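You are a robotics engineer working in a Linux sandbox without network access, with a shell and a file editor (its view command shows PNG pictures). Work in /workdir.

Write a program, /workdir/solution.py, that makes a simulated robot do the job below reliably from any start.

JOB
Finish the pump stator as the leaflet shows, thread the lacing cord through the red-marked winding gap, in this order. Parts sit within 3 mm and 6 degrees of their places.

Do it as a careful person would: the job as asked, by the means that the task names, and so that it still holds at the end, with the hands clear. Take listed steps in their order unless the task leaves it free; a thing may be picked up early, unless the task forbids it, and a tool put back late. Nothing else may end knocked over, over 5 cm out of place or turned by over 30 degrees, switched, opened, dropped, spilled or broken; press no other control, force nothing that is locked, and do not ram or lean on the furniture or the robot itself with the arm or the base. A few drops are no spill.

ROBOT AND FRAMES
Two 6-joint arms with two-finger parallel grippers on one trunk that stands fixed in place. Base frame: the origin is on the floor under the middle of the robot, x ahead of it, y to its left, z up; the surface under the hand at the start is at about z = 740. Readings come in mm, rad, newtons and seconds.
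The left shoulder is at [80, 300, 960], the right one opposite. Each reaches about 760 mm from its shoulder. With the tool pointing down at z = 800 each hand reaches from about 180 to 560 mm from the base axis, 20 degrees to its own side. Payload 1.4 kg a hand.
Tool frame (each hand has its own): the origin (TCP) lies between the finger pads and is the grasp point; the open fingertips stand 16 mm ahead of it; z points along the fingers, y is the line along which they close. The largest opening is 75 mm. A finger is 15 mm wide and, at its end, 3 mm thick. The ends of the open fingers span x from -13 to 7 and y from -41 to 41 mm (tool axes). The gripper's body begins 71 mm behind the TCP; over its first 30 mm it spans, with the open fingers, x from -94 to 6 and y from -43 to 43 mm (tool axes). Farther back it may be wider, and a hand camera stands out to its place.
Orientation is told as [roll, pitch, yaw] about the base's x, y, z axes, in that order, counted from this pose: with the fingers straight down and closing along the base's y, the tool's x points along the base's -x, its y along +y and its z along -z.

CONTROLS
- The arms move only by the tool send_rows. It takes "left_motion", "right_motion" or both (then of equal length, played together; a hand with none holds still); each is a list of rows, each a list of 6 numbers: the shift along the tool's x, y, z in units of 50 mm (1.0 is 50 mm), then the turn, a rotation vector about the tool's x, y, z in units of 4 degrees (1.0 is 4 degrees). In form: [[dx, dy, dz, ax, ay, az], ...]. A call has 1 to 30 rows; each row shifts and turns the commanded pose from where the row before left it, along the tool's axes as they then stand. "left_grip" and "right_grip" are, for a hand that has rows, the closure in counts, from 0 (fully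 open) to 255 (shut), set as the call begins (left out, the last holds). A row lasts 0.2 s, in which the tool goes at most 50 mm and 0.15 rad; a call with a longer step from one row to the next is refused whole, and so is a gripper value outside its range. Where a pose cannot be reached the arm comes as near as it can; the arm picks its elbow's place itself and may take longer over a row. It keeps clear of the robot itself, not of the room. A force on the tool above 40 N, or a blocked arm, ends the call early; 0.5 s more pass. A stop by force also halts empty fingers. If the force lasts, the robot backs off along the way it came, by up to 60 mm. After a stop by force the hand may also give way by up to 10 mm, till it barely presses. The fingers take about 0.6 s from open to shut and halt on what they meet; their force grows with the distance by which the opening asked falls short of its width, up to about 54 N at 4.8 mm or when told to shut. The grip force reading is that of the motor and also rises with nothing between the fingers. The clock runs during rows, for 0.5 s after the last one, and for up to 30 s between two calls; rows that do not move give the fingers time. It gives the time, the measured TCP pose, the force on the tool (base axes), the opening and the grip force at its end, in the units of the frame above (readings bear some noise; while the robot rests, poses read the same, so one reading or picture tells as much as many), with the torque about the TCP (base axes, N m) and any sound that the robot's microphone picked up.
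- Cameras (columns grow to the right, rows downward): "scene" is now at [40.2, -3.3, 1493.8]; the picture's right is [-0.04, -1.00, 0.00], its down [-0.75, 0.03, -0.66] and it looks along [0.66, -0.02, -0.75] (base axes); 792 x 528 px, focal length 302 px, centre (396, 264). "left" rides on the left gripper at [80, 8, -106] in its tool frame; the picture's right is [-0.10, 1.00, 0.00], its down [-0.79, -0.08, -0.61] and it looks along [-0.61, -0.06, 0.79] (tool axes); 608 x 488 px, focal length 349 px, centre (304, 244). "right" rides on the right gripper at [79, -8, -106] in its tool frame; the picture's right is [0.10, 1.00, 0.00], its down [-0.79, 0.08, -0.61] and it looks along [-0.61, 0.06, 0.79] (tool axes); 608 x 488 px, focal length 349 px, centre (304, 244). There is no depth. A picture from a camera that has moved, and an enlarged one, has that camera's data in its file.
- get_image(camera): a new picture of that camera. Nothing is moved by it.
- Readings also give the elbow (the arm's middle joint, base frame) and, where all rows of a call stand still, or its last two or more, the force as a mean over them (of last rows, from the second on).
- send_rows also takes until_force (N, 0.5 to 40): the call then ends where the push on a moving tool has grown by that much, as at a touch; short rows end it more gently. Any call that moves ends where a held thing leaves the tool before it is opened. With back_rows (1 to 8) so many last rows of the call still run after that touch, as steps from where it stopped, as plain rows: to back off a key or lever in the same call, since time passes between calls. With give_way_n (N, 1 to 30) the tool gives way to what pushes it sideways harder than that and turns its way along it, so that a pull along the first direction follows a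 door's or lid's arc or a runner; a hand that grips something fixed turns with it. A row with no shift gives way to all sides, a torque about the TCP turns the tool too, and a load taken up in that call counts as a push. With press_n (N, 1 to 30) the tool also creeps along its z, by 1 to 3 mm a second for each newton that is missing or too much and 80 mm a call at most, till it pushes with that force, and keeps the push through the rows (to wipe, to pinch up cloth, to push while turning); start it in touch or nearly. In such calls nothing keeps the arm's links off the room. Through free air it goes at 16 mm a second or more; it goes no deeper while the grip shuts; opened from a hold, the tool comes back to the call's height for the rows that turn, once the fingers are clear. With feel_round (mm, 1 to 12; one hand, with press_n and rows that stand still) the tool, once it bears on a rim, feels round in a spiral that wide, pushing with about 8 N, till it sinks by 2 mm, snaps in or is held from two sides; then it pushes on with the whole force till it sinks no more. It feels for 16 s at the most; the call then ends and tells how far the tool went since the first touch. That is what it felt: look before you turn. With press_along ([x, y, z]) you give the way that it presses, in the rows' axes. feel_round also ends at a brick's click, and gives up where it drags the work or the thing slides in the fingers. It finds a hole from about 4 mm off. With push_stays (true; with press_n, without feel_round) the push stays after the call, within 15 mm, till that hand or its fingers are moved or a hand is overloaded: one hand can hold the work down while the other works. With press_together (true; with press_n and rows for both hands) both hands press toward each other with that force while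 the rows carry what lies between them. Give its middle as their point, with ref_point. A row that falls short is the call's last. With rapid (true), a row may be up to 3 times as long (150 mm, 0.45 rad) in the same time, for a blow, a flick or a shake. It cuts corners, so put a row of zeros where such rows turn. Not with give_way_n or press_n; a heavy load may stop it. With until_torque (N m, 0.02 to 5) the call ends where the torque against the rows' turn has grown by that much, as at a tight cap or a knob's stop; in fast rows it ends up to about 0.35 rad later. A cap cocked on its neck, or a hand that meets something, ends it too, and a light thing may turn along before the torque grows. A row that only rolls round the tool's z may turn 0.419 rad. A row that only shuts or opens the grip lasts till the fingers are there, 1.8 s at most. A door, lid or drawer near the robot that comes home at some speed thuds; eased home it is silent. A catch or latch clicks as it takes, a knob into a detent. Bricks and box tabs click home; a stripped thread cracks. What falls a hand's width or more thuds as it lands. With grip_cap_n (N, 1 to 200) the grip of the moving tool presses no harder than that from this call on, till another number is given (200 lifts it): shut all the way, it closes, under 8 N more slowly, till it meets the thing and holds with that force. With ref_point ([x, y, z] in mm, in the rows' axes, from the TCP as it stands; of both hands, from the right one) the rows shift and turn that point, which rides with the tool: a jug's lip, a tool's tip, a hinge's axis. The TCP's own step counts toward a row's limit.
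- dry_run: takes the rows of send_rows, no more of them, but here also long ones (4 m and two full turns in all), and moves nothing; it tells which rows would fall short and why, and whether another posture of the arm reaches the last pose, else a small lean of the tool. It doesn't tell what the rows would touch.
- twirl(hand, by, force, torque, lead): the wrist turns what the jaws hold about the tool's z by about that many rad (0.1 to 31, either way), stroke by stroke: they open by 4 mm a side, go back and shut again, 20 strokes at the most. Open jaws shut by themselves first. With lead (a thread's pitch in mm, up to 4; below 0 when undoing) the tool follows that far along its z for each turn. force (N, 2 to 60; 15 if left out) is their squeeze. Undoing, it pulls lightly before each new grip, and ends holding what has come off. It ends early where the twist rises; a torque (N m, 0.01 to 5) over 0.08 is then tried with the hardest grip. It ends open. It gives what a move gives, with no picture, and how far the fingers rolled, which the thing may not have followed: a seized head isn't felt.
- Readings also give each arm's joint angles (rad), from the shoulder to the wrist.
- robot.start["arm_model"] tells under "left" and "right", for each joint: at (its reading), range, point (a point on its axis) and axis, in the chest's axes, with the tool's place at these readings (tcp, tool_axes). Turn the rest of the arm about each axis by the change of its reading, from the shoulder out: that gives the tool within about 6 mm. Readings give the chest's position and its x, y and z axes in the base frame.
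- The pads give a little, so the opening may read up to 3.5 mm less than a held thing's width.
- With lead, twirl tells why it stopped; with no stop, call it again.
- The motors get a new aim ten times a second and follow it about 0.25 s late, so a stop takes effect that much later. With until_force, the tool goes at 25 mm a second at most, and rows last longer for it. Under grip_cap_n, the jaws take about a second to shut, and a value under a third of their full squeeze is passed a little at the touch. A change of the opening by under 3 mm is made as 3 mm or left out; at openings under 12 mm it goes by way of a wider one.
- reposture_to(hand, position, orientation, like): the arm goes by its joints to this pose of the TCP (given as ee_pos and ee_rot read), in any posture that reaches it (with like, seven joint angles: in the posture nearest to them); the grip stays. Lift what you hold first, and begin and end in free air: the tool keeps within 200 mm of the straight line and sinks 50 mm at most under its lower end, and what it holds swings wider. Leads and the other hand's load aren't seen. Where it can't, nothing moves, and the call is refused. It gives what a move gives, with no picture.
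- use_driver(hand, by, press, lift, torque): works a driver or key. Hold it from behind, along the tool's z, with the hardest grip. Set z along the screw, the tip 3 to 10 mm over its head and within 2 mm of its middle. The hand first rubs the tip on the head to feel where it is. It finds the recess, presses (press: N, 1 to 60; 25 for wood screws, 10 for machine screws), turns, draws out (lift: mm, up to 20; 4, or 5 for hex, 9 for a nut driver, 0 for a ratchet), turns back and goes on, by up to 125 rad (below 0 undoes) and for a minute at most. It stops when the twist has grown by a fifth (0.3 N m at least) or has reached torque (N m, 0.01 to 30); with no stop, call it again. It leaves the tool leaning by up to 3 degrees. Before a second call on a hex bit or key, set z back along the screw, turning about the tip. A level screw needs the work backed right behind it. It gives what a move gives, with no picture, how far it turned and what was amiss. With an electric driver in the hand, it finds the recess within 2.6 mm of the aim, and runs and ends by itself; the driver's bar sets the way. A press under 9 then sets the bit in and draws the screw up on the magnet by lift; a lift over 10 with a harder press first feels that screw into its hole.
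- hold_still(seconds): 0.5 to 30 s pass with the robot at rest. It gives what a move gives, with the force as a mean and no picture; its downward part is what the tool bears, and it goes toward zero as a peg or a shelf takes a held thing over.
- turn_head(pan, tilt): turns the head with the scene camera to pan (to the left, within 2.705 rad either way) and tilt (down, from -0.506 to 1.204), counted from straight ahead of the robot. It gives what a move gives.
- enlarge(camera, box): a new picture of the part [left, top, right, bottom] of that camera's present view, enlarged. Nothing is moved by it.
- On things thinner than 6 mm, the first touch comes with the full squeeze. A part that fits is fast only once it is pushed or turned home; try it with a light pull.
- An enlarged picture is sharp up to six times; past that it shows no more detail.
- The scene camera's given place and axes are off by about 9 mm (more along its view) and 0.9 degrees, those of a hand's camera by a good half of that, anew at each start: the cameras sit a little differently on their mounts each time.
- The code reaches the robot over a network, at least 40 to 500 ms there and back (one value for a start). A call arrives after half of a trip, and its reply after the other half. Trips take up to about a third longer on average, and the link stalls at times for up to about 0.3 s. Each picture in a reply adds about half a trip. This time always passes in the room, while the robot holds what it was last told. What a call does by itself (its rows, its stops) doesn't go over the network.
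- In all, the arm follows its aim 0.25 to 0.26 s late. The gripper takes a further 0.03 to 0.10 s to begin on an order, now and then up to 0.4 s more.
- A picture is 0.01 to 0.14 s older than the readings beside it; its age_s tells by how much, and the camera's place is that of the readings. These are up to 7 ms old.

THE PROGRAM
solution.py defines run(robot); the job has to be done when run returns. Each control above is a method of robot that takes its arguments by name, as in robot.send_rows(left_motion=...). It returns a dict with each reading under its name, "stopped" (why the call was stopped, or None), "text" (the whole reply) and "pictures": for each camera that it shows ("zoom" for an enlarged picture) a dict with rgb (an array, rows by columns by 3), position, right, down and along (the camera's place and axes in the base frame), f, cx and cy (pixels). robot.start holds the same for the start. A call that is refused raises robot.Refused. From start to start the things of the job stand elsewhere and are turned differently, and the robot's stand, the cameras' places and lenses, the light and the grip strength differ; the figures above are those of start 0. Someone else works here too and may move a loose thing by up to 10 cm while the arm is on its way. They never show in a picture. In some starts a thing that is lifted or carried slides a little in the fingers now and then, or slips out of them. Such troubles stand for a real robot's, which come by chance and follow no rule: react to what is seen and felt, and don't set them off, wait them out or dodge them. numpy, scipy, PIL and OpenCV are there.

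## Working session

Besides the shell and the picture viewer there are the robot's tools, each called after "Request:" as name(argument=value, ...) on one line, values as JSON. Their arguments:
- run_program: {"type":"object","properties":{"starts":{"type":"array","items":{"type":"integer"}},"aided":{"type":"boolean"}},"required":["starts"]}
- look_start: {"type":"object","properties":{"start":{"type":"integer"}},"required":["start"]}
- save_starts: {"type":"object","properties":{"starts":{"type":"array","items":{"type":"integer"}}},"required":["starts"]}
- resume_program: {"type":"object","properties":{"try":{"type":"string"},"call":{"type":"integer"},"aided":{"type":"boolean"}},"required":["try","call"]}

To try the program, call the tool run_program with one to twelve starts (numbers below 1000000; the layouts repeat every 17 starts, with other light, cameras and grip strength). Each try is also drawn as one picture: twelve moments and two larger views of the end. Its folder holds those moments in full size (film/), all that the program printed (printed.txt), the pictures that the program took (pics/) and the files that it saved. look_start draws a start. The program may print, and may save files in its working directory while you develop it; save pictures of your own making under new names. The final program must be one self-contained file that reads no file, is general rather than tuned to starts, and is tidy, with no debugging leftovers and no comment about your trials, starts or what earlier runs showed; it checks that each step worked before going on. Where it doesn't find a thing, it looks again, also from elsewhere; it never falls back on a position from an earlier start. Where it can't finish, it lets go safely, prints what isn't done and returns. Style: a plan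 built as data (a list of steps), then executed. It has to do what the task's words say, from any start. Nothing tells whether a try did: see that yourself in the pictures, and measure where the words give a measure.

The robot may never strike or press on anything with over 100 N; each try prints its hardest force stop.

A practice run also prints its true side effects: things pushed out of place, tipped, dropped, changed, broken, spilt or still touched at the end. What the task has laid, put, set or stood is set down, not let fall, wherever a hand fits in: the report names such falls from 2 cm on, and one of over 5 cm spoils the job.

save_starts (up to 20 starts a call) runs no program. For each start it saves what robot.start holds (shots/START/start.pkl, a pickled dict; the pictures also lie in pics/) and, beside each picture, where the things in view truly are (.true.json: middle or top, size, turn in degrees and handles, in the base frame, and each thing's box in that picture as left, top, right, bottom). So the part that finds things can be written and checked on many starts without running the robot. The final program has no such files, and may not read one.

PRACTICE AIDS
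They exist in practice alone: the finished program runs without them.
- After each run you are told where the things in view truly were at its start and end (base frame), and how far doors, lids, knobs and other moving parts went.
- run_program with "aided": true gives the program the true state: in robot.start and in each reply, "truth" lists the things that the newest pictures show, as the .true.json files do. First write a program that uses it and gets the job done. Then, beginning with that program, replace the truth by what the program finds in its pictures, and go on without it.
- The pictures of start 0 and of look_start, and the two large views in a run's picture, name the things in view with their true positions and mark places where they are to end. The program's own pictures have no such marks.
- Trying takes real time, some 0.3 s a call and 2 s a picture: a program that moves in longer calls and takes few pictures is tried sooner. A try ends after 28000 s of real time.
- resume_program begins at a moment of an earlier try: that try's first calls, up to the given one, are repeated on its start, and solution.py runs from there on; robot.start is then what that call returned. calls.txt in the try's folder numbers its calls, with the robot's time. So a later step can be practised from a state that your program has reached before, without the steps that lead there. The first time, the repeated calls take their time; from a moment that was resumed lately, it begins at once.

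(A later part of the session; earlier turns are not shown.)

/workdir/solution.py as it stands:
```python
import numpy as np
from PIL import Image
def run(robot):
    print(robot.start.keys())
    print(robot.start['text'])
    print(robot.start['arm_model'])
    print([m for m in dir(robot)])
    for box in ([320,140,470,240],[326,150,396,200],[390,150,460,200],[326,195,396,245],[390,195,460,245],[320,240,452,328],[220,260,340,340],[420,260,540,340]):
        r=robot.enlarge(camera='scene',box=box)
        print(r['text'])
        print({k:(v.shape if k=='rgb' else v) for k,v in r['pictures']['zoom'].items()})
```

```bash
cd /workdir; cat > /tmp/a.py <<'EOF'
import json,pickle,numpy as np,cv2
ims=[]
for s in range(17):
    d=pickle.load(open(f'shots/{s}/start.pkl','rb'))
    im=d['pictures']['scene']['rgb']
    ims.append(cv2.resize(im,(528,352),interpolation=cv2.INTER_AREA))
ims.append(ims[0]*0)
for k in range(2):
    m=np.vstack([np.hstack(ims[k*9+i*3:k*9+i*3+3]) for i in range(3)])
    cv2.imwrite(f'/tmp/m{k}.png',m[:,:,::-1])
for s in range(17):
    for c in ('scene','right'):
        for t in json.load(open(f'shots/{s}/pics/000_{c}.true.json'))['things']:
            if 'bodkin' in t['name'] or 'cord' in t['name'] or 'leaflet' in t['name']: 
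                if c=='scene':print(s,t)
EOF
python3 /tmp/a.py
```

```text
0 {'name': 'lacing cord', 'centre': [500.0, -54.0, 772.0], 'corners': [[511.0, -155.0, 747.0], [551.0, 23.0, 862.0], [502.0, -5.0, 746.0], [471.0, -144.0, 741.0]], 'top_z': 868.0, 'box': [375, 276, 439, 327]}
0 {'name': 'lacing bodkin', 'centre': [517.0, -105.0, 755.0], 'size': [58.0, 5.0, 3.0], 'yaw': -91.0, 'tilt': 0, 'foot_top_z': [754.0, 757.0], 'box': [411, 307, 430, 309]}
1 {'name': 'lacing cord', 'centre': [454.0, -55.0, 772.0], 'corners': [[482.0, -158.0, 747.0], [501.0, 23.0, 862.0], [440.0, -14.0, 741.0], [439.0, -149.0, 743.0]], 'top_z': 868.0, 'box': [428, 266, 491, 325]}
1 {'name': 'lacing bodkin', 'centre': [488.0, -113.0, 746.0], 'size': [58.0, 5.0, 3.0], 'yaw': -91.0, 'tilt': 90, 'foot_top_z': [744.0, 749.0], 'box': [462, 300, 483, 305]}
2 {'name': 'lacing cord', 'centre': [453.0, -103.0, 772.0], 'corners': [[482.0, -198.0, 751.0], [501.0, -27.0, 862.0], [446.0, -59.0, 743.0], [432.0, -192.0, 741.0]], 'top_z': 868.0, 'box': [400, 275, 464, 326]}
2 {'name': 'lacing bodkin', 'centre': [481.0, -153.0, 755.0], 'size': [58.0, 5.0, 3.0], 'yaw': -86.0, 'tilt': 0, 'foot_top_z': [754.0, 757.0], 'box': [434, 300, 455, 304]}
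3 {'name': 'lacing cord', 'centre': [503.0, -104.0, 772.0], 'corners': [[530.0, -197.0, 746.0], [551.0, -27.0, 862.0], [496.0, -59.0, 743.0], [480.0, -193.0, 741.0]], 'top_z': 868.0, 'box': [359, 200, 439, 254]}
3 {'name': 'lacing bodkin', 'centre': [539.0, -152.0, 746.0], 'size': [58.0, 5.0, 3.0], 'yaw': -94.0, 'tilt': 90, 'foot_top_z': [744.0, 749.0], 'box': [403, 224, 426, 228]}
4 {'name': 'lacing cord', 'centre': [453.0, -54.0, 772.0], 'corners': [[479.0, -151.0, 751.0], [501.0, 23.0, 862.0], [446.0, -9.0, 743.0], [431.0, -143.0, 741.0]], 'top_z': 868.0, 'box': [325, 241, 406, 291]}
4 {'name': 'lacing bodkin', 'centre': [479.0, -106.0, 755.0], 'size': [58.0, 5.0, 3.0], 'yaw': -87.0, 'tilt': 0, 'foot_top_z': [754.0, 757.0], 'box': [373, 260, 395, 267]}
5 {'name': 'lacing cord', 'centre': [453.0, -55.0, 772.0], 'corners': [[479.0, -161.0, 751.0], [501.0, 23.0, 862.0], [446.0, -9.0, 743.0], [432.0, -143.0, 741.0]], 'top_z': 868.0, 'box': [399, 254, 463, 305]}
5 {'name': 'lacing bodkin', 'centre': [480.0, -117.0, 755.0], 'size': [58.0, 5.0, 3.0], 'yaw': -86.0, 'tilt': 0, 'foot_top_z': [754.0, 757.0], 'box': [437, 283, 457, 285]}
6 {'name': 'lacing cord', 'centre': [451.0, -5.0, 772.0], 'corners': [[473.0, -113.0, 750.0], [501.0, 73.0, 862.0], [446.0, 41.0, 743.0], [431.0, -100.0, 741.0]], 'top_z': 868.0, 'box': [376, 268, 456, 332]}
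7 {'name': 'lacing cord', 'centre': [400.0, 45.0, 773.0], 'corners': [[418.0, -62.0, 762.0], [451.0, 123.0, 862.0], [396.0, 91.0, 743.0], [374.0, -43.0, 741.0]], 'top_z': 868.0, 'box': [397, 268, 462, 332]}
7 {'name': 'lacing bodkin', 'centre': [419.0, -19.0, 755.0], 'size': [58.0, 5.0, 3.0], 'yaw': -89.0, 'tilt': 18, 'foot_top_z': [744.0, 765.0], 'box': [436, 309, 456, 312]}
7 {'name': 'pump stator leaflet', 'centre': [764.0, 241.0, 873.0], 'size': [420.0, 193.0, 265.0], 'yaw': -82.0, 'tilt': 0, 'foot_top_z': [740.0, 1005.0], 'box': [312, 121, 460, 233]}
8 {'name': 'lacing cord', 'centre': [501.0, -105.0, 772.0], 'corners': [[521.0, -210.0, 751.0], [551.0, -27.0, 862.0], [496.0, -59.0, 743.0], [475.0, -194.0, 741.0]], 'top_z': 868.0, 'box': [437, 261, 503, 320]}
9 {'name': 'lacing cord', 'centre': [452.0, -54.0, 772.0], 'corners': [[469.0, -157.0, 748.0], [501.0, 23.0, 862.0], [446.0, -9.0, 743.0], [427.0, -143.0, 741.0]], 'top_z': 868.0, 'box': [419, 324, 503, 399]}
9 {'name': 'lacing bodkin', 'centre': [474.0, -108.0, 755.0], 'size': [58.0, 5.0, 3.0], 'yaw': -86.0, 'tilt': 0, 'foot_top_z': [754.0, 757.0], 'box': [465, 368, 492, 372]}
10 {'name': 'lacing cord', 'centre': [451.0, -154.0, 772.0], 'corners': [[467.0, -257.0, 748.0], [501.0, -77.0, 862.0], [446.0, -109.0, 743.0], [426.0, -244.0, 741.0]], 'top_z': 868.0, 'box': [347, 282, 419, 325]}
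11 {'name': 'lacing cord', 'centre': [502.0, -154.0, 772.0], 'corners': [[519.0, -256.0, 748.0], [551.0, -77.0, 862.0], [496.0, -109.0, 743.0], [477.0, -243.0, 741.0]], 'top_z': 868.0, 'box': [381, 238, 457, 291]}
12 {'name': 'lacing cord', 'centre': [452.0, -4.0, 772.0], 'corners': [[468.0, -103.0, 748.0], [501.0, 73.0, 862.0], [446.0, 41.0, 743.0], [426.0, -94.0, 741.0]], 'top_z': 868.0, 'box': [368, 236, 439, 290]}
13 {'name': 'lacing cord', 'centre': [451.0, -54.0, 772.0], 'corners': [[465.0, -152.0, 747.0], [501.0, 23.0, 862.0], [446.0, -9.0, 743.0], [423.0, -144.0, 741.0]], 'top_z': 868.0, 'box': [333, 316, 413, 367]}
13 {'name': 'lacing bodkin', 'centre': [474.0, -102.0, 755.0], 'size': [58.0, 5.0, 3.0], 'yaw': -95.0, 'tilt': 0, 'foot_top_z': [754.0, 757.0], 'box': [378, 338, 400, 343]}
14 {'name': 'lacing cord', 'centre': [503.0, -103.0, 772.0], 'corners': [[529.0, -198.0, 752.0], [551.0, -27.0, 862.0], [496.0, -59.0, 743.0], [480.0, -192.0, 741.0]], 'top_z': 868.0, 'box': [421, 282, 485, 337]}
14 {'name': 'lacing bodkin', 'centre': [533.0, -153.0, 755.0], 'size': [58.0, 5.0, 3.0], 'yaw': -92.0, 'tilt': 0, 'foot_top_z': [754.0, 757.0], 'box': [455, 312, 476, 315]}
15 {'name': 'lacing cord', 'centre': [451.0, -55.0, 773.0], 'corners': [[472.0, -161.0, 762.0], [501.0, 23.0, 862.0], [446.0, -9.0, 743.0], [427.0, -143.0, 741.0]], 'top_z': 868.0, 'box': [428, 317, 495, 380]}
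15 {'name': 'lacing bodkin', 'centre': [473.0, -118.0, 754.0], 'size': [58.0, 5.0, 3.0], 'yaw': -88.0, 'tilt': 18, 'foot_top_z': [744.0, 765.0], 'box': [466, 356, 489, 358]}
16 {'name': 'lacing cord', 'centre': [406.0, 47.0, 772.0], 'corners': [[439.0, -50.0, 746.0], [451.0, 123.0, 862.0], [389.0, 86.0, 741.0], [390.0, -40.0, 744.0]], 'top_z': 868.0, 'box': [378, 234, 461, 310]}
16 {'name': 'lacing bodkin', 'centre': [443.0, -6.0, 742.0], 'size': [58.0, 5.0, 3.0], 'yaw': -90.0, 'tilt': 90, 'foot_top_z': [740.0, 745.0], 'box': [424, 277, 451, 283]}
16 {'name': 'pump stator leaflet', 'centre': [758.0, 133.0, 873.0], 'size': [420.0, 193.0, 265.0], 'yaw': -85.0, 'tilt': 0, 'foot_top_z': [740.0, 1005.0], 'box': [306, 48, 507, 201]}
```

View /tmp/m0.png

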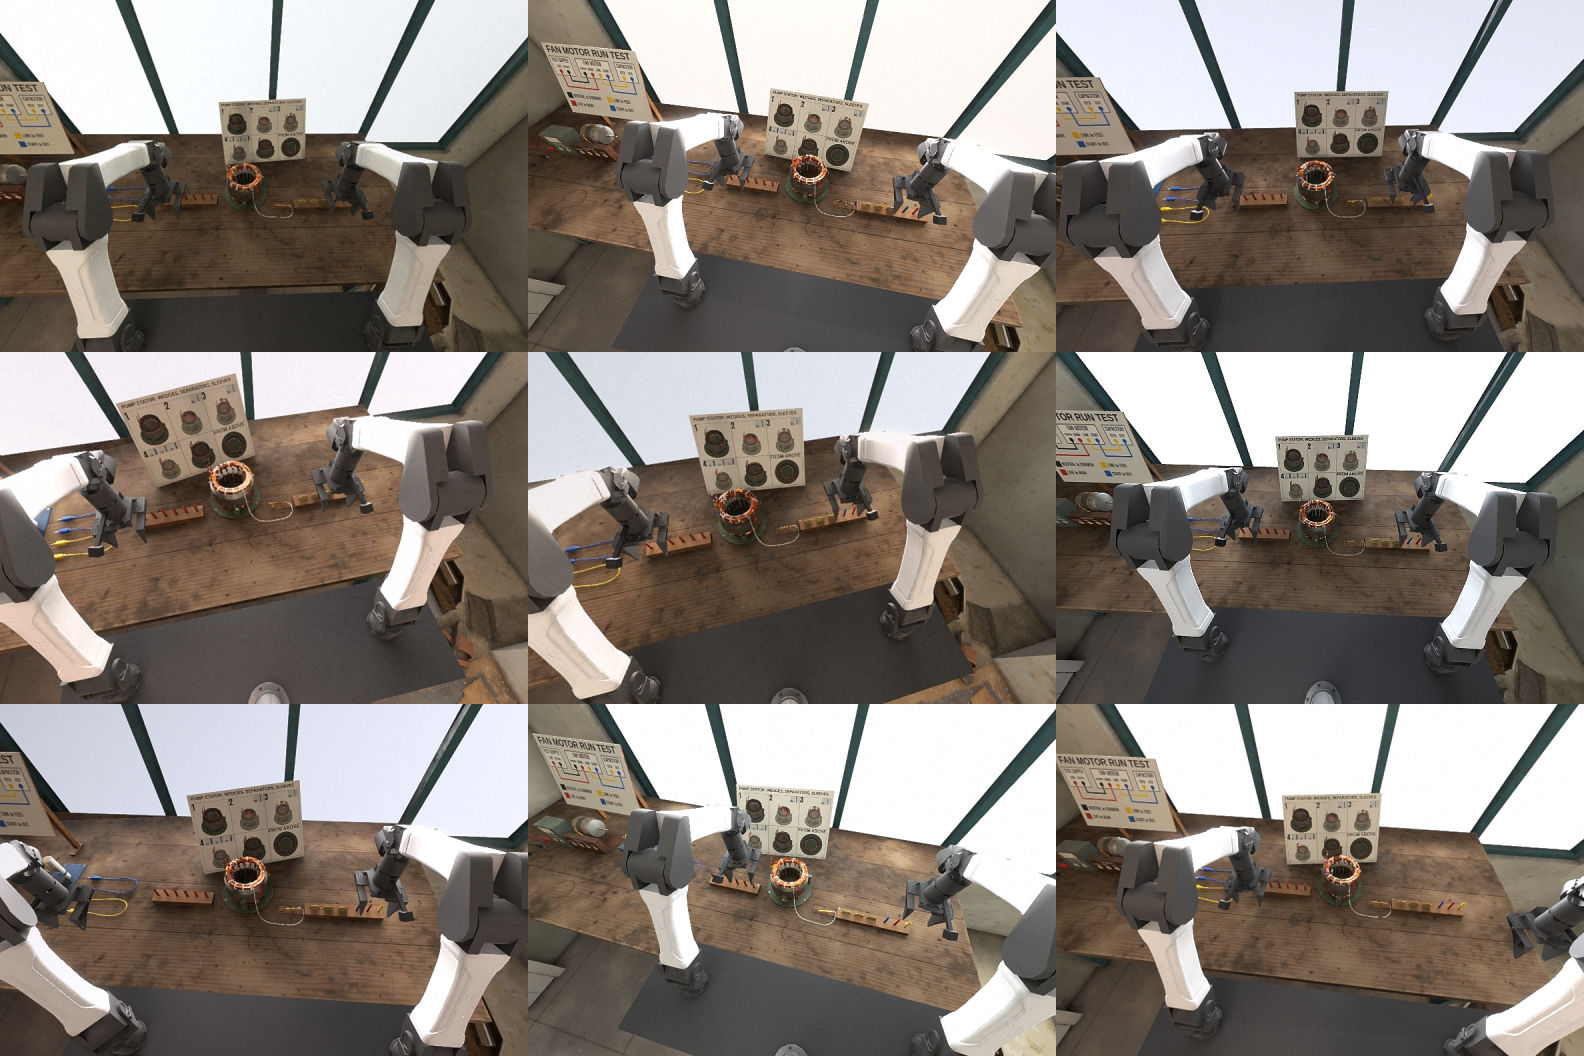

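View /tmp/m1.png

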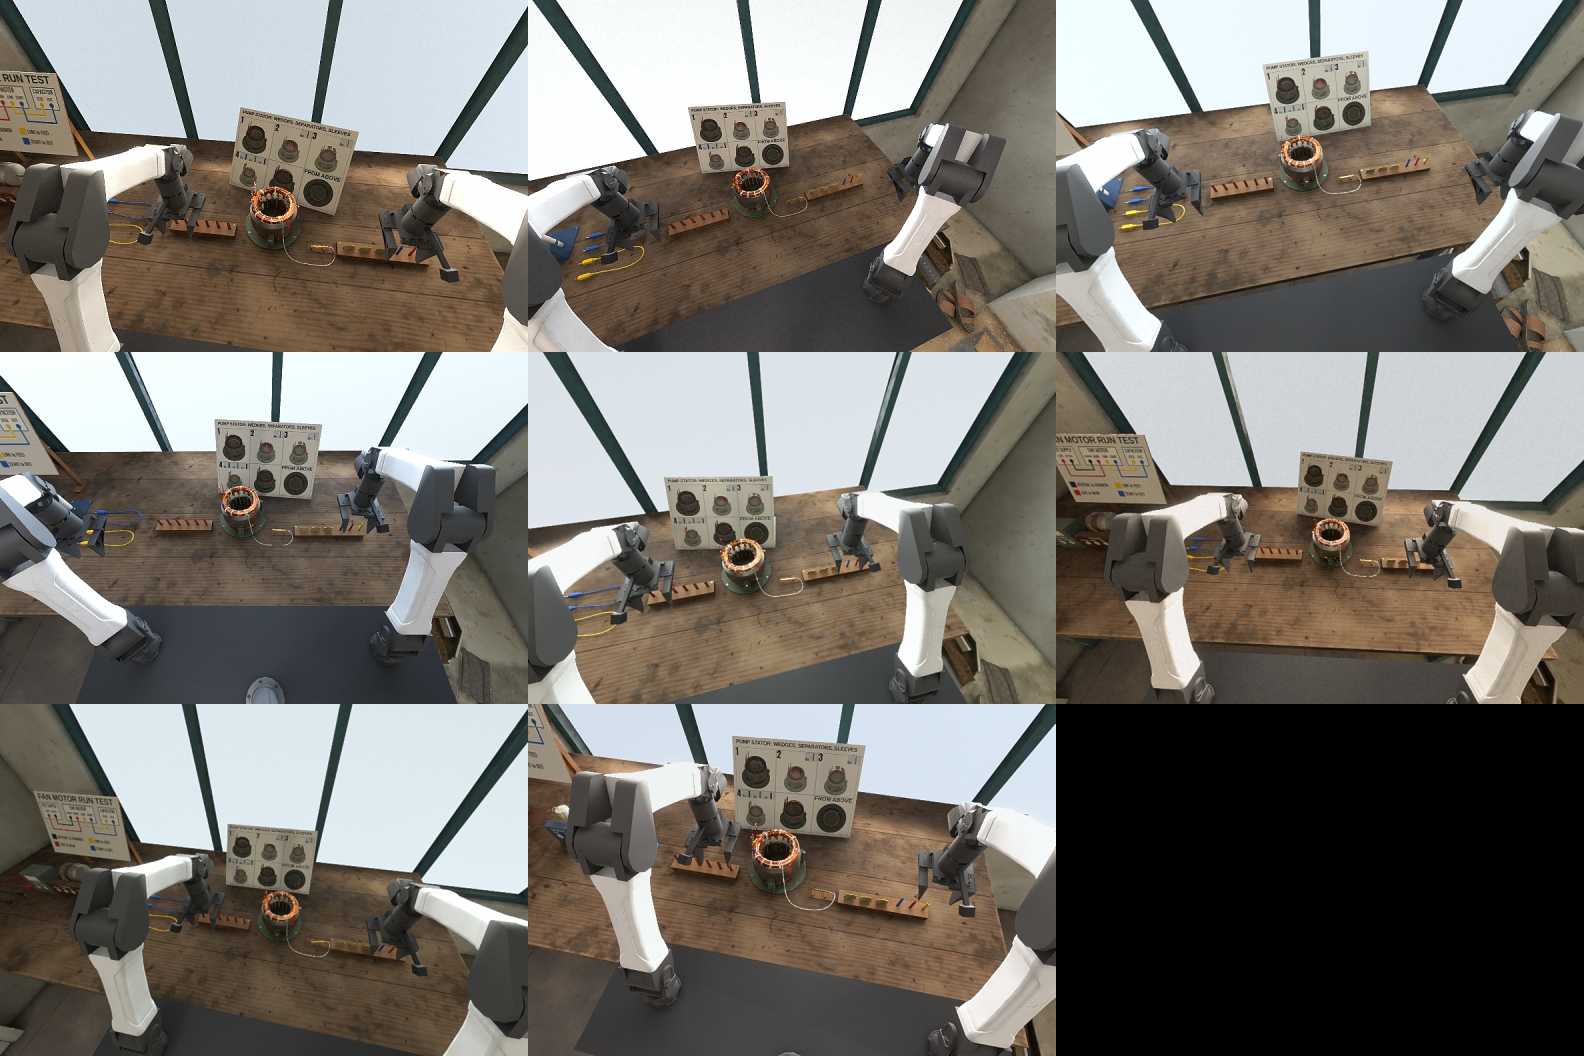

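Request:
look_start(start=7)

```text
time: 0.0
left_ee_pos: [397.7, 300.3, 883.4]
left_ee_rot: [-0.005, 0.0, 0.001]
left_wrist_force: [0.2, -0.4, -0.9]
left_torque: [0.0, -0.02, 0.0]
left_opening: 75.0
left_grip_force: 0.0
left_joint angles: [-0.003, 0.471, 0.0, 1.627, 1.045, 1.566, -0.002]
left_elbow: [200.0, 300.1, 1194.9]
right_ee_pos: [394.0, -303.4, 883.1]
right_ee_rot: [-0.012, 0.017, -0.002]
right_wrist_force: [0.2, -0.5, -0.6]
right_torque: [-0.01, -0.02, 0.02]
right_opening: 75.0
right_grip_force: 0.0
right_joint angles: [-0.003, 0.475, 0.0, 1.627, 1.058, 1.583, -0.002]
right_elbow: [200.9, -300.2, 1195.1]
chest position: [-0.0, 0.0, 959.9]
chest axes: [[1.0, 0.0, 0.0], [0.0, 1.0, 0.0], [0.0, 0.0, 1.0]]
head pan, tilt: [0.255, 0.949]
pictures: runs/003_start7/pics/000_scene.png, runs/003_start7/pics/000_right.png, runs/003_start7/pics/000_left.png
```

```bash
cd /workdir; cat > /tmp/a.py <<'EOF'
import json,pickle,numpy as np,cv2
d=pickle.load(open('shots/7/start.pkl','rb'))
print(d.keys())
for c in ('left','right'):
    print(open(f'shots/7/pics/000_{c}.true.json').read())
for s in range(17):
    d=pickle.load(open(f'shots/{s}/start.pkl','rb'))
    print(s,d['left_ee_rot'],d['right_ee_rot'],d['left_joint angles'],d['left_wrist_force'])
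EOF
python3 /tmp/a.py; ls; ls pics
```

```text
dict_keys(['stopped', 'text', 'time', 'left_ee_pos', 'left_ee_rot', 'left_wrist_force', 'left_torque', 'left_opening', 'left_grip_force', 'left_joint angles', 'left_elbow', 'right_ee_pos', 'right_ee_rot', 'right_wrist_force', 'right_torque', 'right_opening', 'right_grip_force', 'right_joint angles', 'right_elbow', 'chest position', 'chest axes', 'head pan, tilt', 'pictures', 'arm_model'])
{"time_s": 0.0, "things": [{"name": "slot wedge", "centre": [446.0, 465.0, 779.0], "size": [9.0, 3.0, 62.0], "yaw": -90.0, "tilt": 2, "foot_top_z": [748.0, 810.0], "box": [545, 194, 598, 231]}, {"name": "slot wedge", "centre": [446.0, 429.0, 779.0], "size": [9.0, 3.0, 62.0], "yaw": -90.0, "tilt": 2, "foot_top_z": [748.0, 810.0], "box": [493, 194, 537, 231]}, {"name": "slot wedge", "centre": [446.0, 393.0, 779.0], "size": [9.0, 3.0, 62.0], "yaw": -90.0, "tilt": 2, "foot_top_z": [748.0, 810.0], "box": [442, 194, 477, 231]}, {"name": "slot wedge", "centre": [446.0, 357.0, 779.0], "size": [9.0, 3.0, 62.0], "yaw": -90.0, "tilt": 2, "foot_top_z": [748.0, 810.0], "box": [392, 194, 409, 231]}, {"name": "slot wedge", "centre": [446.0, 321.0, 779.0], "size": [9.0, 3.0, 62.0], "yaw": -90.0, "tilt": 2, "foot_top_z": [748.0, 810.0], "box": [343, 194, 361, 231]}, {"name": "slot wedge", "centre": [446.0, 285.0, 779.0], "size": [9.0, 3.0, 62.0], "yaw": -90.0, "tilt": 2, "foot_top_z": [748.0, 810.0], "box": [290, 195, 307, 231]}, {"name": "phase separator", "centre": [425.0, -100.0, 766.0], "size": [34.0, 3.0, 28.0], "yaw": -90.0, "tilt": 0, "foot_top_z": [752.0, 780.0]}, {"name": "phase separator", "centre": [425.0, -148.0, 766.0], "size": [34.0, 3.0, 28.0], "yaw": -90.0, "tilt": 0, "foot_top_z": [752.0, 780.0]}, {"name": "phase separator", "centre": [425.0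, -196.0, 766.0], "size": [34.0, 3.0, 28.0], "yaw": -90.0, "tilt": 0, "foot_top_z": [752.0, 780.0]}, {"name": "red lead sleeve", "centre": [425.0, -282.0, 782.0], "size": [8.0, 8.0, 45.0], "yaw": -90.0, "tilt": 0, "foot_top_z": [760.0, 805.0]}, {"name": "yellow lead sleeve", "centre": [425.0, -319.0, 782.0], "size": [8.0, 8.0, 45.0], "yaw": -90.0, "tilt": 0, "foot_top_z": [760.0, 805.0]}, {"name": "blue lead sleeve", "centre": [425.0, -245.0, 782.0], "size": [8.0, 8.0, 45.0], "yaw": -90.0, "tilt": 0, "foot_top_z": [760.0, 805.0]}, {"name": "lacing cord", "centre": [400.0, 45.0, 773.0], "corners": [[418.0, -62.0, 762.0], [451.0, 123.0, 862.0], [396.0, 91.0, 743.0], [374.0, -43.0, 741.0]], "top_z": 868.0, "box": [0, 95, 49, 295]}, {"name": "red-marked winding gap", "top": [454.0, 104.0, 843.0], "size": [13.0, 16.0], "yaw": -45.0}, {"name": "lacing bodkin", "centre": [419.0, -19.0, 755.0], "size": [58.0, 5.0, 3.0], "yaw": -89.0, "tilt": 18, "foot_top_z": [744.0, 765.0]}, {"name": "pump stator leaflet", "centre": [764.0, 241.0, 873.0], "size": [420.0, 193.0, 265.0], "yaw": -82.0, "tilt": 0, "foot_top_z": [740.0, 1005.0], "box": [80, 337, 432, 488]}]}
{"time_s": 0.0, "things": [{"name": "slot wedge", "centre": [446.0, 465.0, 779.0], "size": [9.0, 3.0, 62.0], "yaw": -90.0, "tilt": 2, "foot_top_z": [748.0, 810.0]}, {"name": "slot wedge", "centre": [446.0, 429.0, 779.0], "size": [9.0, 3.0, 62.0], "yaw": -90.0, "tilt": 2, "foot_top_z": [748.0, 810.0]}, {"name": "slot wedge", "centre": [446.0, 393.0, 779.0], "size": [9.0, 3.0, 62.0], "yaw": -90.0, "tilt": 2, "foot_top_z": [748.0, 810.0]}, {"name": "slot wedge", "centre": [446.0, 357.0, 779.0], "size": [9.0, 3.0, 62.0], "yaw": -90.0, "tilt": 2, "foot_top_z": [748.0, 810.0]}, {"name": "slot wedge", "centre": [446.0, 321.0, 779.0], "size":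 [9.0, 3.0, 62.0], "yaw": -90.0, "tilt": 2, "foot_top_z": [748.0, 810.0]}, {"name": "slot wedge", "centre": [446.0, 285.0, 779.0], "size": [9.0, 3.0, 62.0], "yaw": -90.0, "tilt": 2, "foot_top_z": [748.0, 810.0]}, {"name": "phase separator", "centre": [425.0, -100.0, 766.0], "size": [34.0, 3.0, 28.0], "yaw": -90.0, "tilt": 0, "foot_top_z": [752.0, 780.0], "box": [539, 170, 601, 190]}, {"name": "phase separator", "centre": [425.0, -148.0, 766.0], "size": [34.0, 3.0, 28.0], "yaw": -90.0, "tilt": 0, "foot_top_z": [752.0, 780.0], "box": [478, 169, 537, 189]}, {"name": "phase separator", "centre": [425.0, -196.0, 766.0], "size": [34.0, 3.0, 28.0], "yaw": -90.0, "tilt": 0, "foot_top_z": [752.0, 780.0], "box": [416, 168, 471, 187]}, {"name": "red lead sleeve", "centre": [425.0, -282.0, 782.0], "size": [8.0, 8.0, 45.0], "yaw": -90.0, "tilt": 0, "foot_top_z": [760.0, 805.0], "box": [320, 165, 336, 208]}, {"name": "yellow lead sleeve", "centre": [425.0, -319.0, 782.0], "size": [8.0, 8.0, 45.0], "yaw": -90.0, "tilt": 0, "foot_top_z": [760.0, 805.0], "box": [267, 164, 280, 207]}, {"name": "blue lead sleeve", "centre": [425.0, -245.0, 782.0], "size": [8.0, 8.0, 45.0], "yaw": -90.0, "tilt": 0, "foot_top_z": [760.0, 805.0], "box": [369, 166, 393, 209]}, {"name": "lacing cord", "centre": [400.0, 45.0, 773.0], "corners": [[418.0, -62.0, 762.0], [451.0, 123.0, 862.0], [396.0, 91.0, 743.0], [374.0, -43.0, 741.0]], "top_z": 868.0}, {"name": "red-marked winding gap", "top": [454.0, 104.0, 843.0], "size": [13.0, 16.0], "yaw": -45.0}, {"name": "lacing bodkin", "centre": [419.0, -19.0, 755.0], "size": [58.0, 5.0, 3.0], "yaw": -89.0, "tilt": 18, "foot_top_z": [744.0, 765.0]}, {"name": "pump stator leaflet", "centre": [764.0, 241.0, 873.0], "size": [420.0, 193.0, 265.0], "yaw": -82.0, "tilt": 0, "foot_top_z":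 [740.0, 1005.0], "box": [508, 345, 608, 488]}]}
0 [0.003, -0.003, 0.002] [-0.004, -0.004, -0.002] [-0.003, 0.473, 0.0, 1.627, 1.038, 1.574, -0.002] [-0.4, 1.0, 0.9]
1 [0.009, 0.005, 0.002] [-0.002, 0.0, 0.007] [-0.005, 0.473, 0.0, 1.625, 1.047, 1.58, -0.002] [0.2, 0.3, -0.3]
2 [0.0, 0.014, -0.007] [-0.003, 0.008, -0.002] [0.005, 0.469, 0.0, 1.614, 1.07, 1.571, -0.002] [0.4, 1.0, -1.1]
3 [0.005, 0.002, 0.002] [0.003, 0.018, -0.002] [-0.003, 0.473, 0.0, 1.625, 1.045, 1.576, -0.002] [-0.5, -0.5, -0.1]
4 [0.005, -0.002, 0.002] [-0.003, 0.009, -0.002] [-0.003, 0.473, 0.0, 1.623, 1.044, 1.576, -0.002] [-0.4, -0.2, 0.0]
5 [-0.004, 0.016, -0.004] [-0.004, 0.002, -0.004] [0.002, 0.469, 0.0, 1.613, 1.073, 1.567, -0.002] [0.4, 0.1, -0.2]
6 [0.014, 0.002, 0.003] [0.004, 0.0, -0.002] [-0.714, 0.482, 0.0, 1.588, 1.063, 1.581, -0.712] [0.2, -0.1, -0.4]
7 [-0.005, 0.0, 0.001] [-0.012, 0.017, -0.002] [-0.003, 0.471, 0.0, 1.627, 1.045, 1.566, -0.002] [0.2, -0.4, -0.9]
8 [0.005, 0.005, -0.005] [-0.016, -0.005, 0.0] [0.003, 0.473, 0.0, 1.625, 1.049, 1.576, -0.002] [-0.1, -0.7, 0.5]
9 [0.005, 0.005, -0.006] [-0.003, 0.018, 0.002] [0.003, 0.475, 0.0, 1.623, 1.049, 1.576, -0.002] [-0.2, -0.9, -0.4]
10 [0.003, 0.002, 0.002] [-0.018, 0.0, -0.002] [-0.003, 0.471, 0.0, 1.625, 1.047, 1.574, -0.002] [-0.3, 0.2, 0.2]
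11 [-0.005, -0.002, 0.004] [-0.017, 0.0, 0.0] [-0.005, 0.473, 0.0, 1.625, 1.042, 1.566, -0.002] [-1.1, -0.9, 0.7]
12 [0.017, -0.004, 0.002] [-0.003, -0.002, 0.002] [-0.716, 0.485, 0.0, 1.6, 1.044, 1.581, -0.714] [-0.1, -0.1, -0.4]
13 [-0.005, 0.002, -0.003] [-0.004, 0.002, 0.005] [0.002, 0.471, 0.0, 1.625, 1.045, 1.566, -0.002] [-0.2, 0.1, -0.2]
14 [-0.007, -0.01, 0.002] [-0.004, 0.003, 0.0] [-0.003, 0.471, 0.0, 1.621, 1.038, 1.564, -0.002] [0.1, -0.5, 0.0]
15 [-0.003, 0.018, 0.002] [0.002, 0.018, -0.002] [-0.003, 0.468, 0.0, 1.607, 1.082, 1.567, -0.002] [-0.3, -0.2, -0.6]
16 [0.0, 0.004, -0.007] [0.003, 0.007, -0.002] [0.005, 0.473, 0.0, 1.625, 1.045, 1.571, -0.002] [-0.6, 0.0, -0.2]
pics
runs
shots
solution.py
start0
```

View /workdir/runs/003_start7/pics/000_scene.png

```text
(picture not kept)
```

```bash
mkdir -p /workdir/dev; cd /workdir; cat > dev/kin.py <<'EOF'
import numpy as np
from scipy.spatial.transform import Rotation
DOWN = np.diag([-1.0, 1.0, -1.0])
def rot(v): return Rotation.from_rotvec(np.asarray(v,float)).as_matrix()
def rotvec(R): return Rotation.from_matrix(R).as_rotvec()
def pose(R,p):
    T=np.eye(4); T[:3,:3]=R; T[:3,3]=p; return T
def inv(T): return pose(T[:3,:3].T,-T[:3,:3].T@T[:3,3])
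def from_rpy(e): return Rotation.from_euler('xyz',e).as_matrix()@DOWN
def tool_R(yaw,tilt):
    return rot([0,0,np.radians(yaw)])@rot([0,-np.radians(tilt),0])@DOWN
J=[0,1,3,4,5,6]
class Chain:
    def __init__(s,model,chest):
        s.q0=np.array(model['at'])[J]; s.pt=np.array(model['point'])[J]+chest
        s.ax=np.array(model['axis'])[J]; s.ax/=np.linalg.norm(s.ax,axis=1)[:,None]
        s.lim=np.array(model['range'])[J]
        R=Rotation.from_matrix(np.array(model['tool_axes']).T).as_matrix()
        s.T0=pose(R,np.array(model['tcp'])+chest)
    def fk(s,q,jac=False):
        T=np.eye(4); P=[];A=[]
        for i in range(6):
            P.append(T[:3,:3]@s.pt[i]+T[:3,3]); A.append(T[:3,:3]@s.ax[i])
            R=rot(s.ax[i]*(q[i]-s.q0[i])); T=T@pose(R,s.pt[i]-R@s.pt[i])
        T=T@s.T0
        if jac:
            P=np.array(P);A=np.array(A)
            return T,np.vstack([np.cross(A,T[:3,3]-P).T,A.T])
        return T
    def ik(s,T,q,n=60):
        q=np.array(q,float); W=np.array([1,1,1,200,200,200.])
        for _ in range(n):
            F,Jm=s.fk(q,True)
            e=np.r_[T[:3,3]-F[:3,3],rotvec(T[:3,:3]@F[:3,:3].T)]*W
            if np.linalg.norm(e)<0.005: break
            Jm=Jm*W[:,None]
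            dq=np.linalg.solve(Jm.T@Jm+np.eye(6)*(1+np.linalg.norm(e)*5),Jm.T@e)
            dq*=min(1,0.4/np.abs(dq).max())
            q=np.clip(q+dq,s.lim[:,0],s.lim[:,1])
        return q,np.linalg.norm(e)
EOF
cat > dev/e1.py <<'EOF'
import time,pickle,os
def run(robot):
    print(os.getcwd(), os.path.exists('/workdir/dev/kin.py'))
    log=[]
    def go(rows,**k):
        t=time.time()
        r=robot.send_rows(left_motion=rows,**k)
        print(rows[0],len(rows),r['time'],r['left_ee_pos'],r['left_ee_rot'],r['left_joint angles'],r['left_wrist_force'],list(r.get('pictures',{}) or {}),round(time.time()-t,2))
        return r
    z=[0]*6
    r=go([z]); print(r['text']); print(r.keys())
    go([z]);go([z])
    go([[0,0,-0.5,0,0,0]]*2)
    go([z]);go([z])
    for i in range(8): go([[0,0,-0.04,0,0,0]])
    for i in range(12): go([[0,0,0.04,0,0,0]])
    for i in range(6): go([[0,0.04,0,0,0,0]])
    for i in range(10): go([[0,-0.04,0,0,0,0]])
    r=robot.dry_run(left_motion=[[-1,0,0,0,0,0]]*4); print(r)
EOF
cat dev/kin.py dev/e1.py > solution.py
```

```text
(no output)
```

Request:
run_program(starts=[7])

```text
start 7: the program ran to its end; ended at 44 s after 43 calls; force stops 0; side effects: none; picture: runs/004_start7/film.png
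truly, at the start (base frame, mm): slot wedge middle [446.0, 465.0, 779.0], turned -90.0 degrees; slot wedge middle [446.0, 429.0, 779.0], turned -90.0 degrees; slot wedge middle [446.0, 393.0, 779.0], turned -90.0 degrees; slot wedge middle [446.0, 357.0, 779.0], turned -90.0 degrees; slot wedge middle [446.0, 321.0, 779.0], turned -90.0 degrees; slot wedge middle [446.0, 285.0, 779.0], turned -90.0 degrees; phase separator middle [425.0, -100.0, 766.0], turned -90.0 degrees; phase separator middle [425.0, -148.0, 766.0], turned -90.0 degrees; phase separator middle [425.0, -196.0, 766.0], turned -90.0 degrees; red lead sleeve middle [425.0, -282.0, 782.0], turned -90.0 degrees; yellow lead sleeve middle [425.0, -319.0, 782.0], turned -90.0 degrees; blue lead sleeve middle [425.0, -245.0, 782.0], turned -90.0 degrees; lacing cord middle [400.0, 45.0, 773.0]; red-marked winding gap top [454.0, 104.0, 843.0], turned -45.0 degrees; lacing bodkin middle [419.0, -19.0, 755.0], turned -89.0 degrees; pump stator leaflet middle [764.0, 241.0, 873.0], turned -82.0 degrees
truly, at the end (base frame, mm): slot wedge middle [446.0, 465.0, 779.0], turned -90.0 degrees; slot wedge middle [446.0, 429.0, 779.0], turned -90.0 degrees; slot wedge middle [446.0, 393.0, 779.0], turned -90.0 degrees; slot wedge middle [446.0, 357.0, 779.0], turned -90.0 degrees; slot wedge middle [446.0, 321.0, 779.0], turned -90.0 degrees; slot wedge middle [446.0, 285.0, 779.0], turned -90.0 degrees; phase separator middle [425.0, -100.0, 766.0], turned -90.0 degrees; phase separator middle [425.0, -148.0, 766.0], turned -90.0 degrees; phase separator middle [425.0, -196.0, 766.0], turned -90.0 degrees; red lead sleeve middle [425.0, -282.0, 782.0], turned -90.0 degrees; yellow lead sleeve middle [425.0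, -319.0, 782.0], turned -90.0 degrees; blue lead sleeve middle [425.0, -245.0, 782.0], turned -90.0 degrees; lacing cord middle [400.0, 45.0, 773.0]; red-marked winding gap top [454.0, 104.0, 843.0], turned -45.0 degrees; lacing bodkin middle [419.0, -19.0, 755.0], turned -89.0 degrees; pump stator leaflet middle [764.0, 241.0, 873.0], turned -82.0 degrees
66, -0.016] [-1.5, -0.7, -0.2] [] 1.06
[0, 0.04, 0, 0, 0, 0] 1 31.5 [397.2, 308.1, 925.7] [-0.005, -0.002, 0.002] [-0.023, 0.433, 0.0, 1.51, 1.196, 1.566, -0.021] [-1.4, -0.5, 0.0] [] 1.02
[0, 0.04, 0, 0, 0, 0] 1 32.6 [397.1, 310.1, 926.1] [-0.005, -0.002, 0.002] [-0.03, 0.433, 0.0, 1.51, 1.196, 1.566, -0.028] [-0.5, 1.1, -0.1] [] 1.59
[0, 0.04, 0, 0, 0, 0] 1 33.6 [397.4, 311.5, 925.8] [-0.005, -0.002, 0.002] [-0.033, 0.435, 0.0, 1.51, 1.196, 1.566, -0.031] [-1.2, 0.6, 0.7] [] 1.27
[0, -0.04, 0, 0, 0, 0] 1 34.7 [397.5, 310.5, 925.7] [-0.005, -0.002, 0.0] [-0.03, 0.435, 0.0, 1.51, 1.196, 1.566, -0.03] [-1.5, 0.0, -0.1] [] 1.22
[0, -0.04, 0, 0, 0, 0] 1 35.7 [397.4, 309.5, 925.7] [-0.005, -0.002, 0.0] [-0.028, 0.435, 0.0, 1.51, 1.196, 1.566, -0.026] [-1.7, -0.2, 0.9] [] 1.21
[0, -0.04, 0, 0, 0, 0] 1 36.7 [397.5, 307.3, 925.9] [-0.005, -0.002, 0.0] [-0.021, 0.435, 0.0, 1.51, 1.196, 1.566, -0.021] [0.6, 0.6, 0.3] [] 1.05
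[0, -0.04, 0, 0, 0, 0] 1 37.7 [397.3, 304.6, 925.9] [-0.005, -0.002, 0.0] [-0.016, 0.435, 0.0, 1.51, 1.197, 1.566, -0.014] [-2.6, -0.4, -0.8] [] 1.42
[0, -0.04, 0, 0, 0, 0] 1 38.8 [397.6, 303.0, 926.2] [-0.005, -0.002, 0.0] [-0.01, 0.435, 0.0, 1.506, 1.199, 1.566, -0.009] [-1.5, 0.3, -0.1] [] 1.31
[0, -0.04, 0, 0, 0, 0] 1 39.8 [398.0, 301.0, 926.1] [-0.005, -0.002, 0.0] [-0.005, 0.436, 0.0, 1.506, 1.197, 1.566, -0.005] [0.9, 0.6, -0.4] [] 1.17
[0, -0.04, 0, 0, 0, 0] 1 40.9 [398.0, 298.8, 925.8] [-0.005, -0.002, 0.0] [0.002, 0.436, 0.0, 1.506, 1.197, 1.566, 0.002] [0.0, 0.4, 0.1] [] 1.33
[0, -0.04, 0, 0, 0, 0] 1 41.9 [398.3, 296.8, 925.3] [-0.005, 0.0, 0.0] [0.005, 0.44, 0.0, 1.504, 1.197, 1.566, 0.005] [-4.6, 1.1, -0.7] [] 1.26
[0, -0.04, 0, 0, 0, 0] 1 42.9 [398.3, 295.5, 925.0] [-0.005, 0.0, 0.0] [0.009, 0.44, 0.0, 1.504, 1.197, 1.566, 0.009] [-3.8, -0.6, -0.1] [] 1.43
[0, -0.04, 0, 0, 0, 0] 1 44.0 [398.1, 293.9, 925.1] [-0.005, 0.0, 0.0] [0.014, 0.44, 0.0, 1.504, 1.197, 1.566, 0.014] [-0.9, -0.2, -0.7] [] 1.32
{'stopped': None, 'text': 'left hand would fall short: row 3, 4 (row 3: joint 4 at its end (1 is at the shoulder); short by 49.0 mm and 0.0 rad; no clear posture reaches the last pose from here; it does with the tool turned by [0.367, -0.367, 0.0] rad about the base axes)', 'left hand would fall short': 'row 3, 4 (row 3: joint 4 at its end (1 is at the shoulder); short by 49.0 mm and 0.0 rad; no clear posture reaches the last pose from here; it does with the tool turned by [0.367, -0.367, 0.0] rad about the base axes)', 'pictures': {}}
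```

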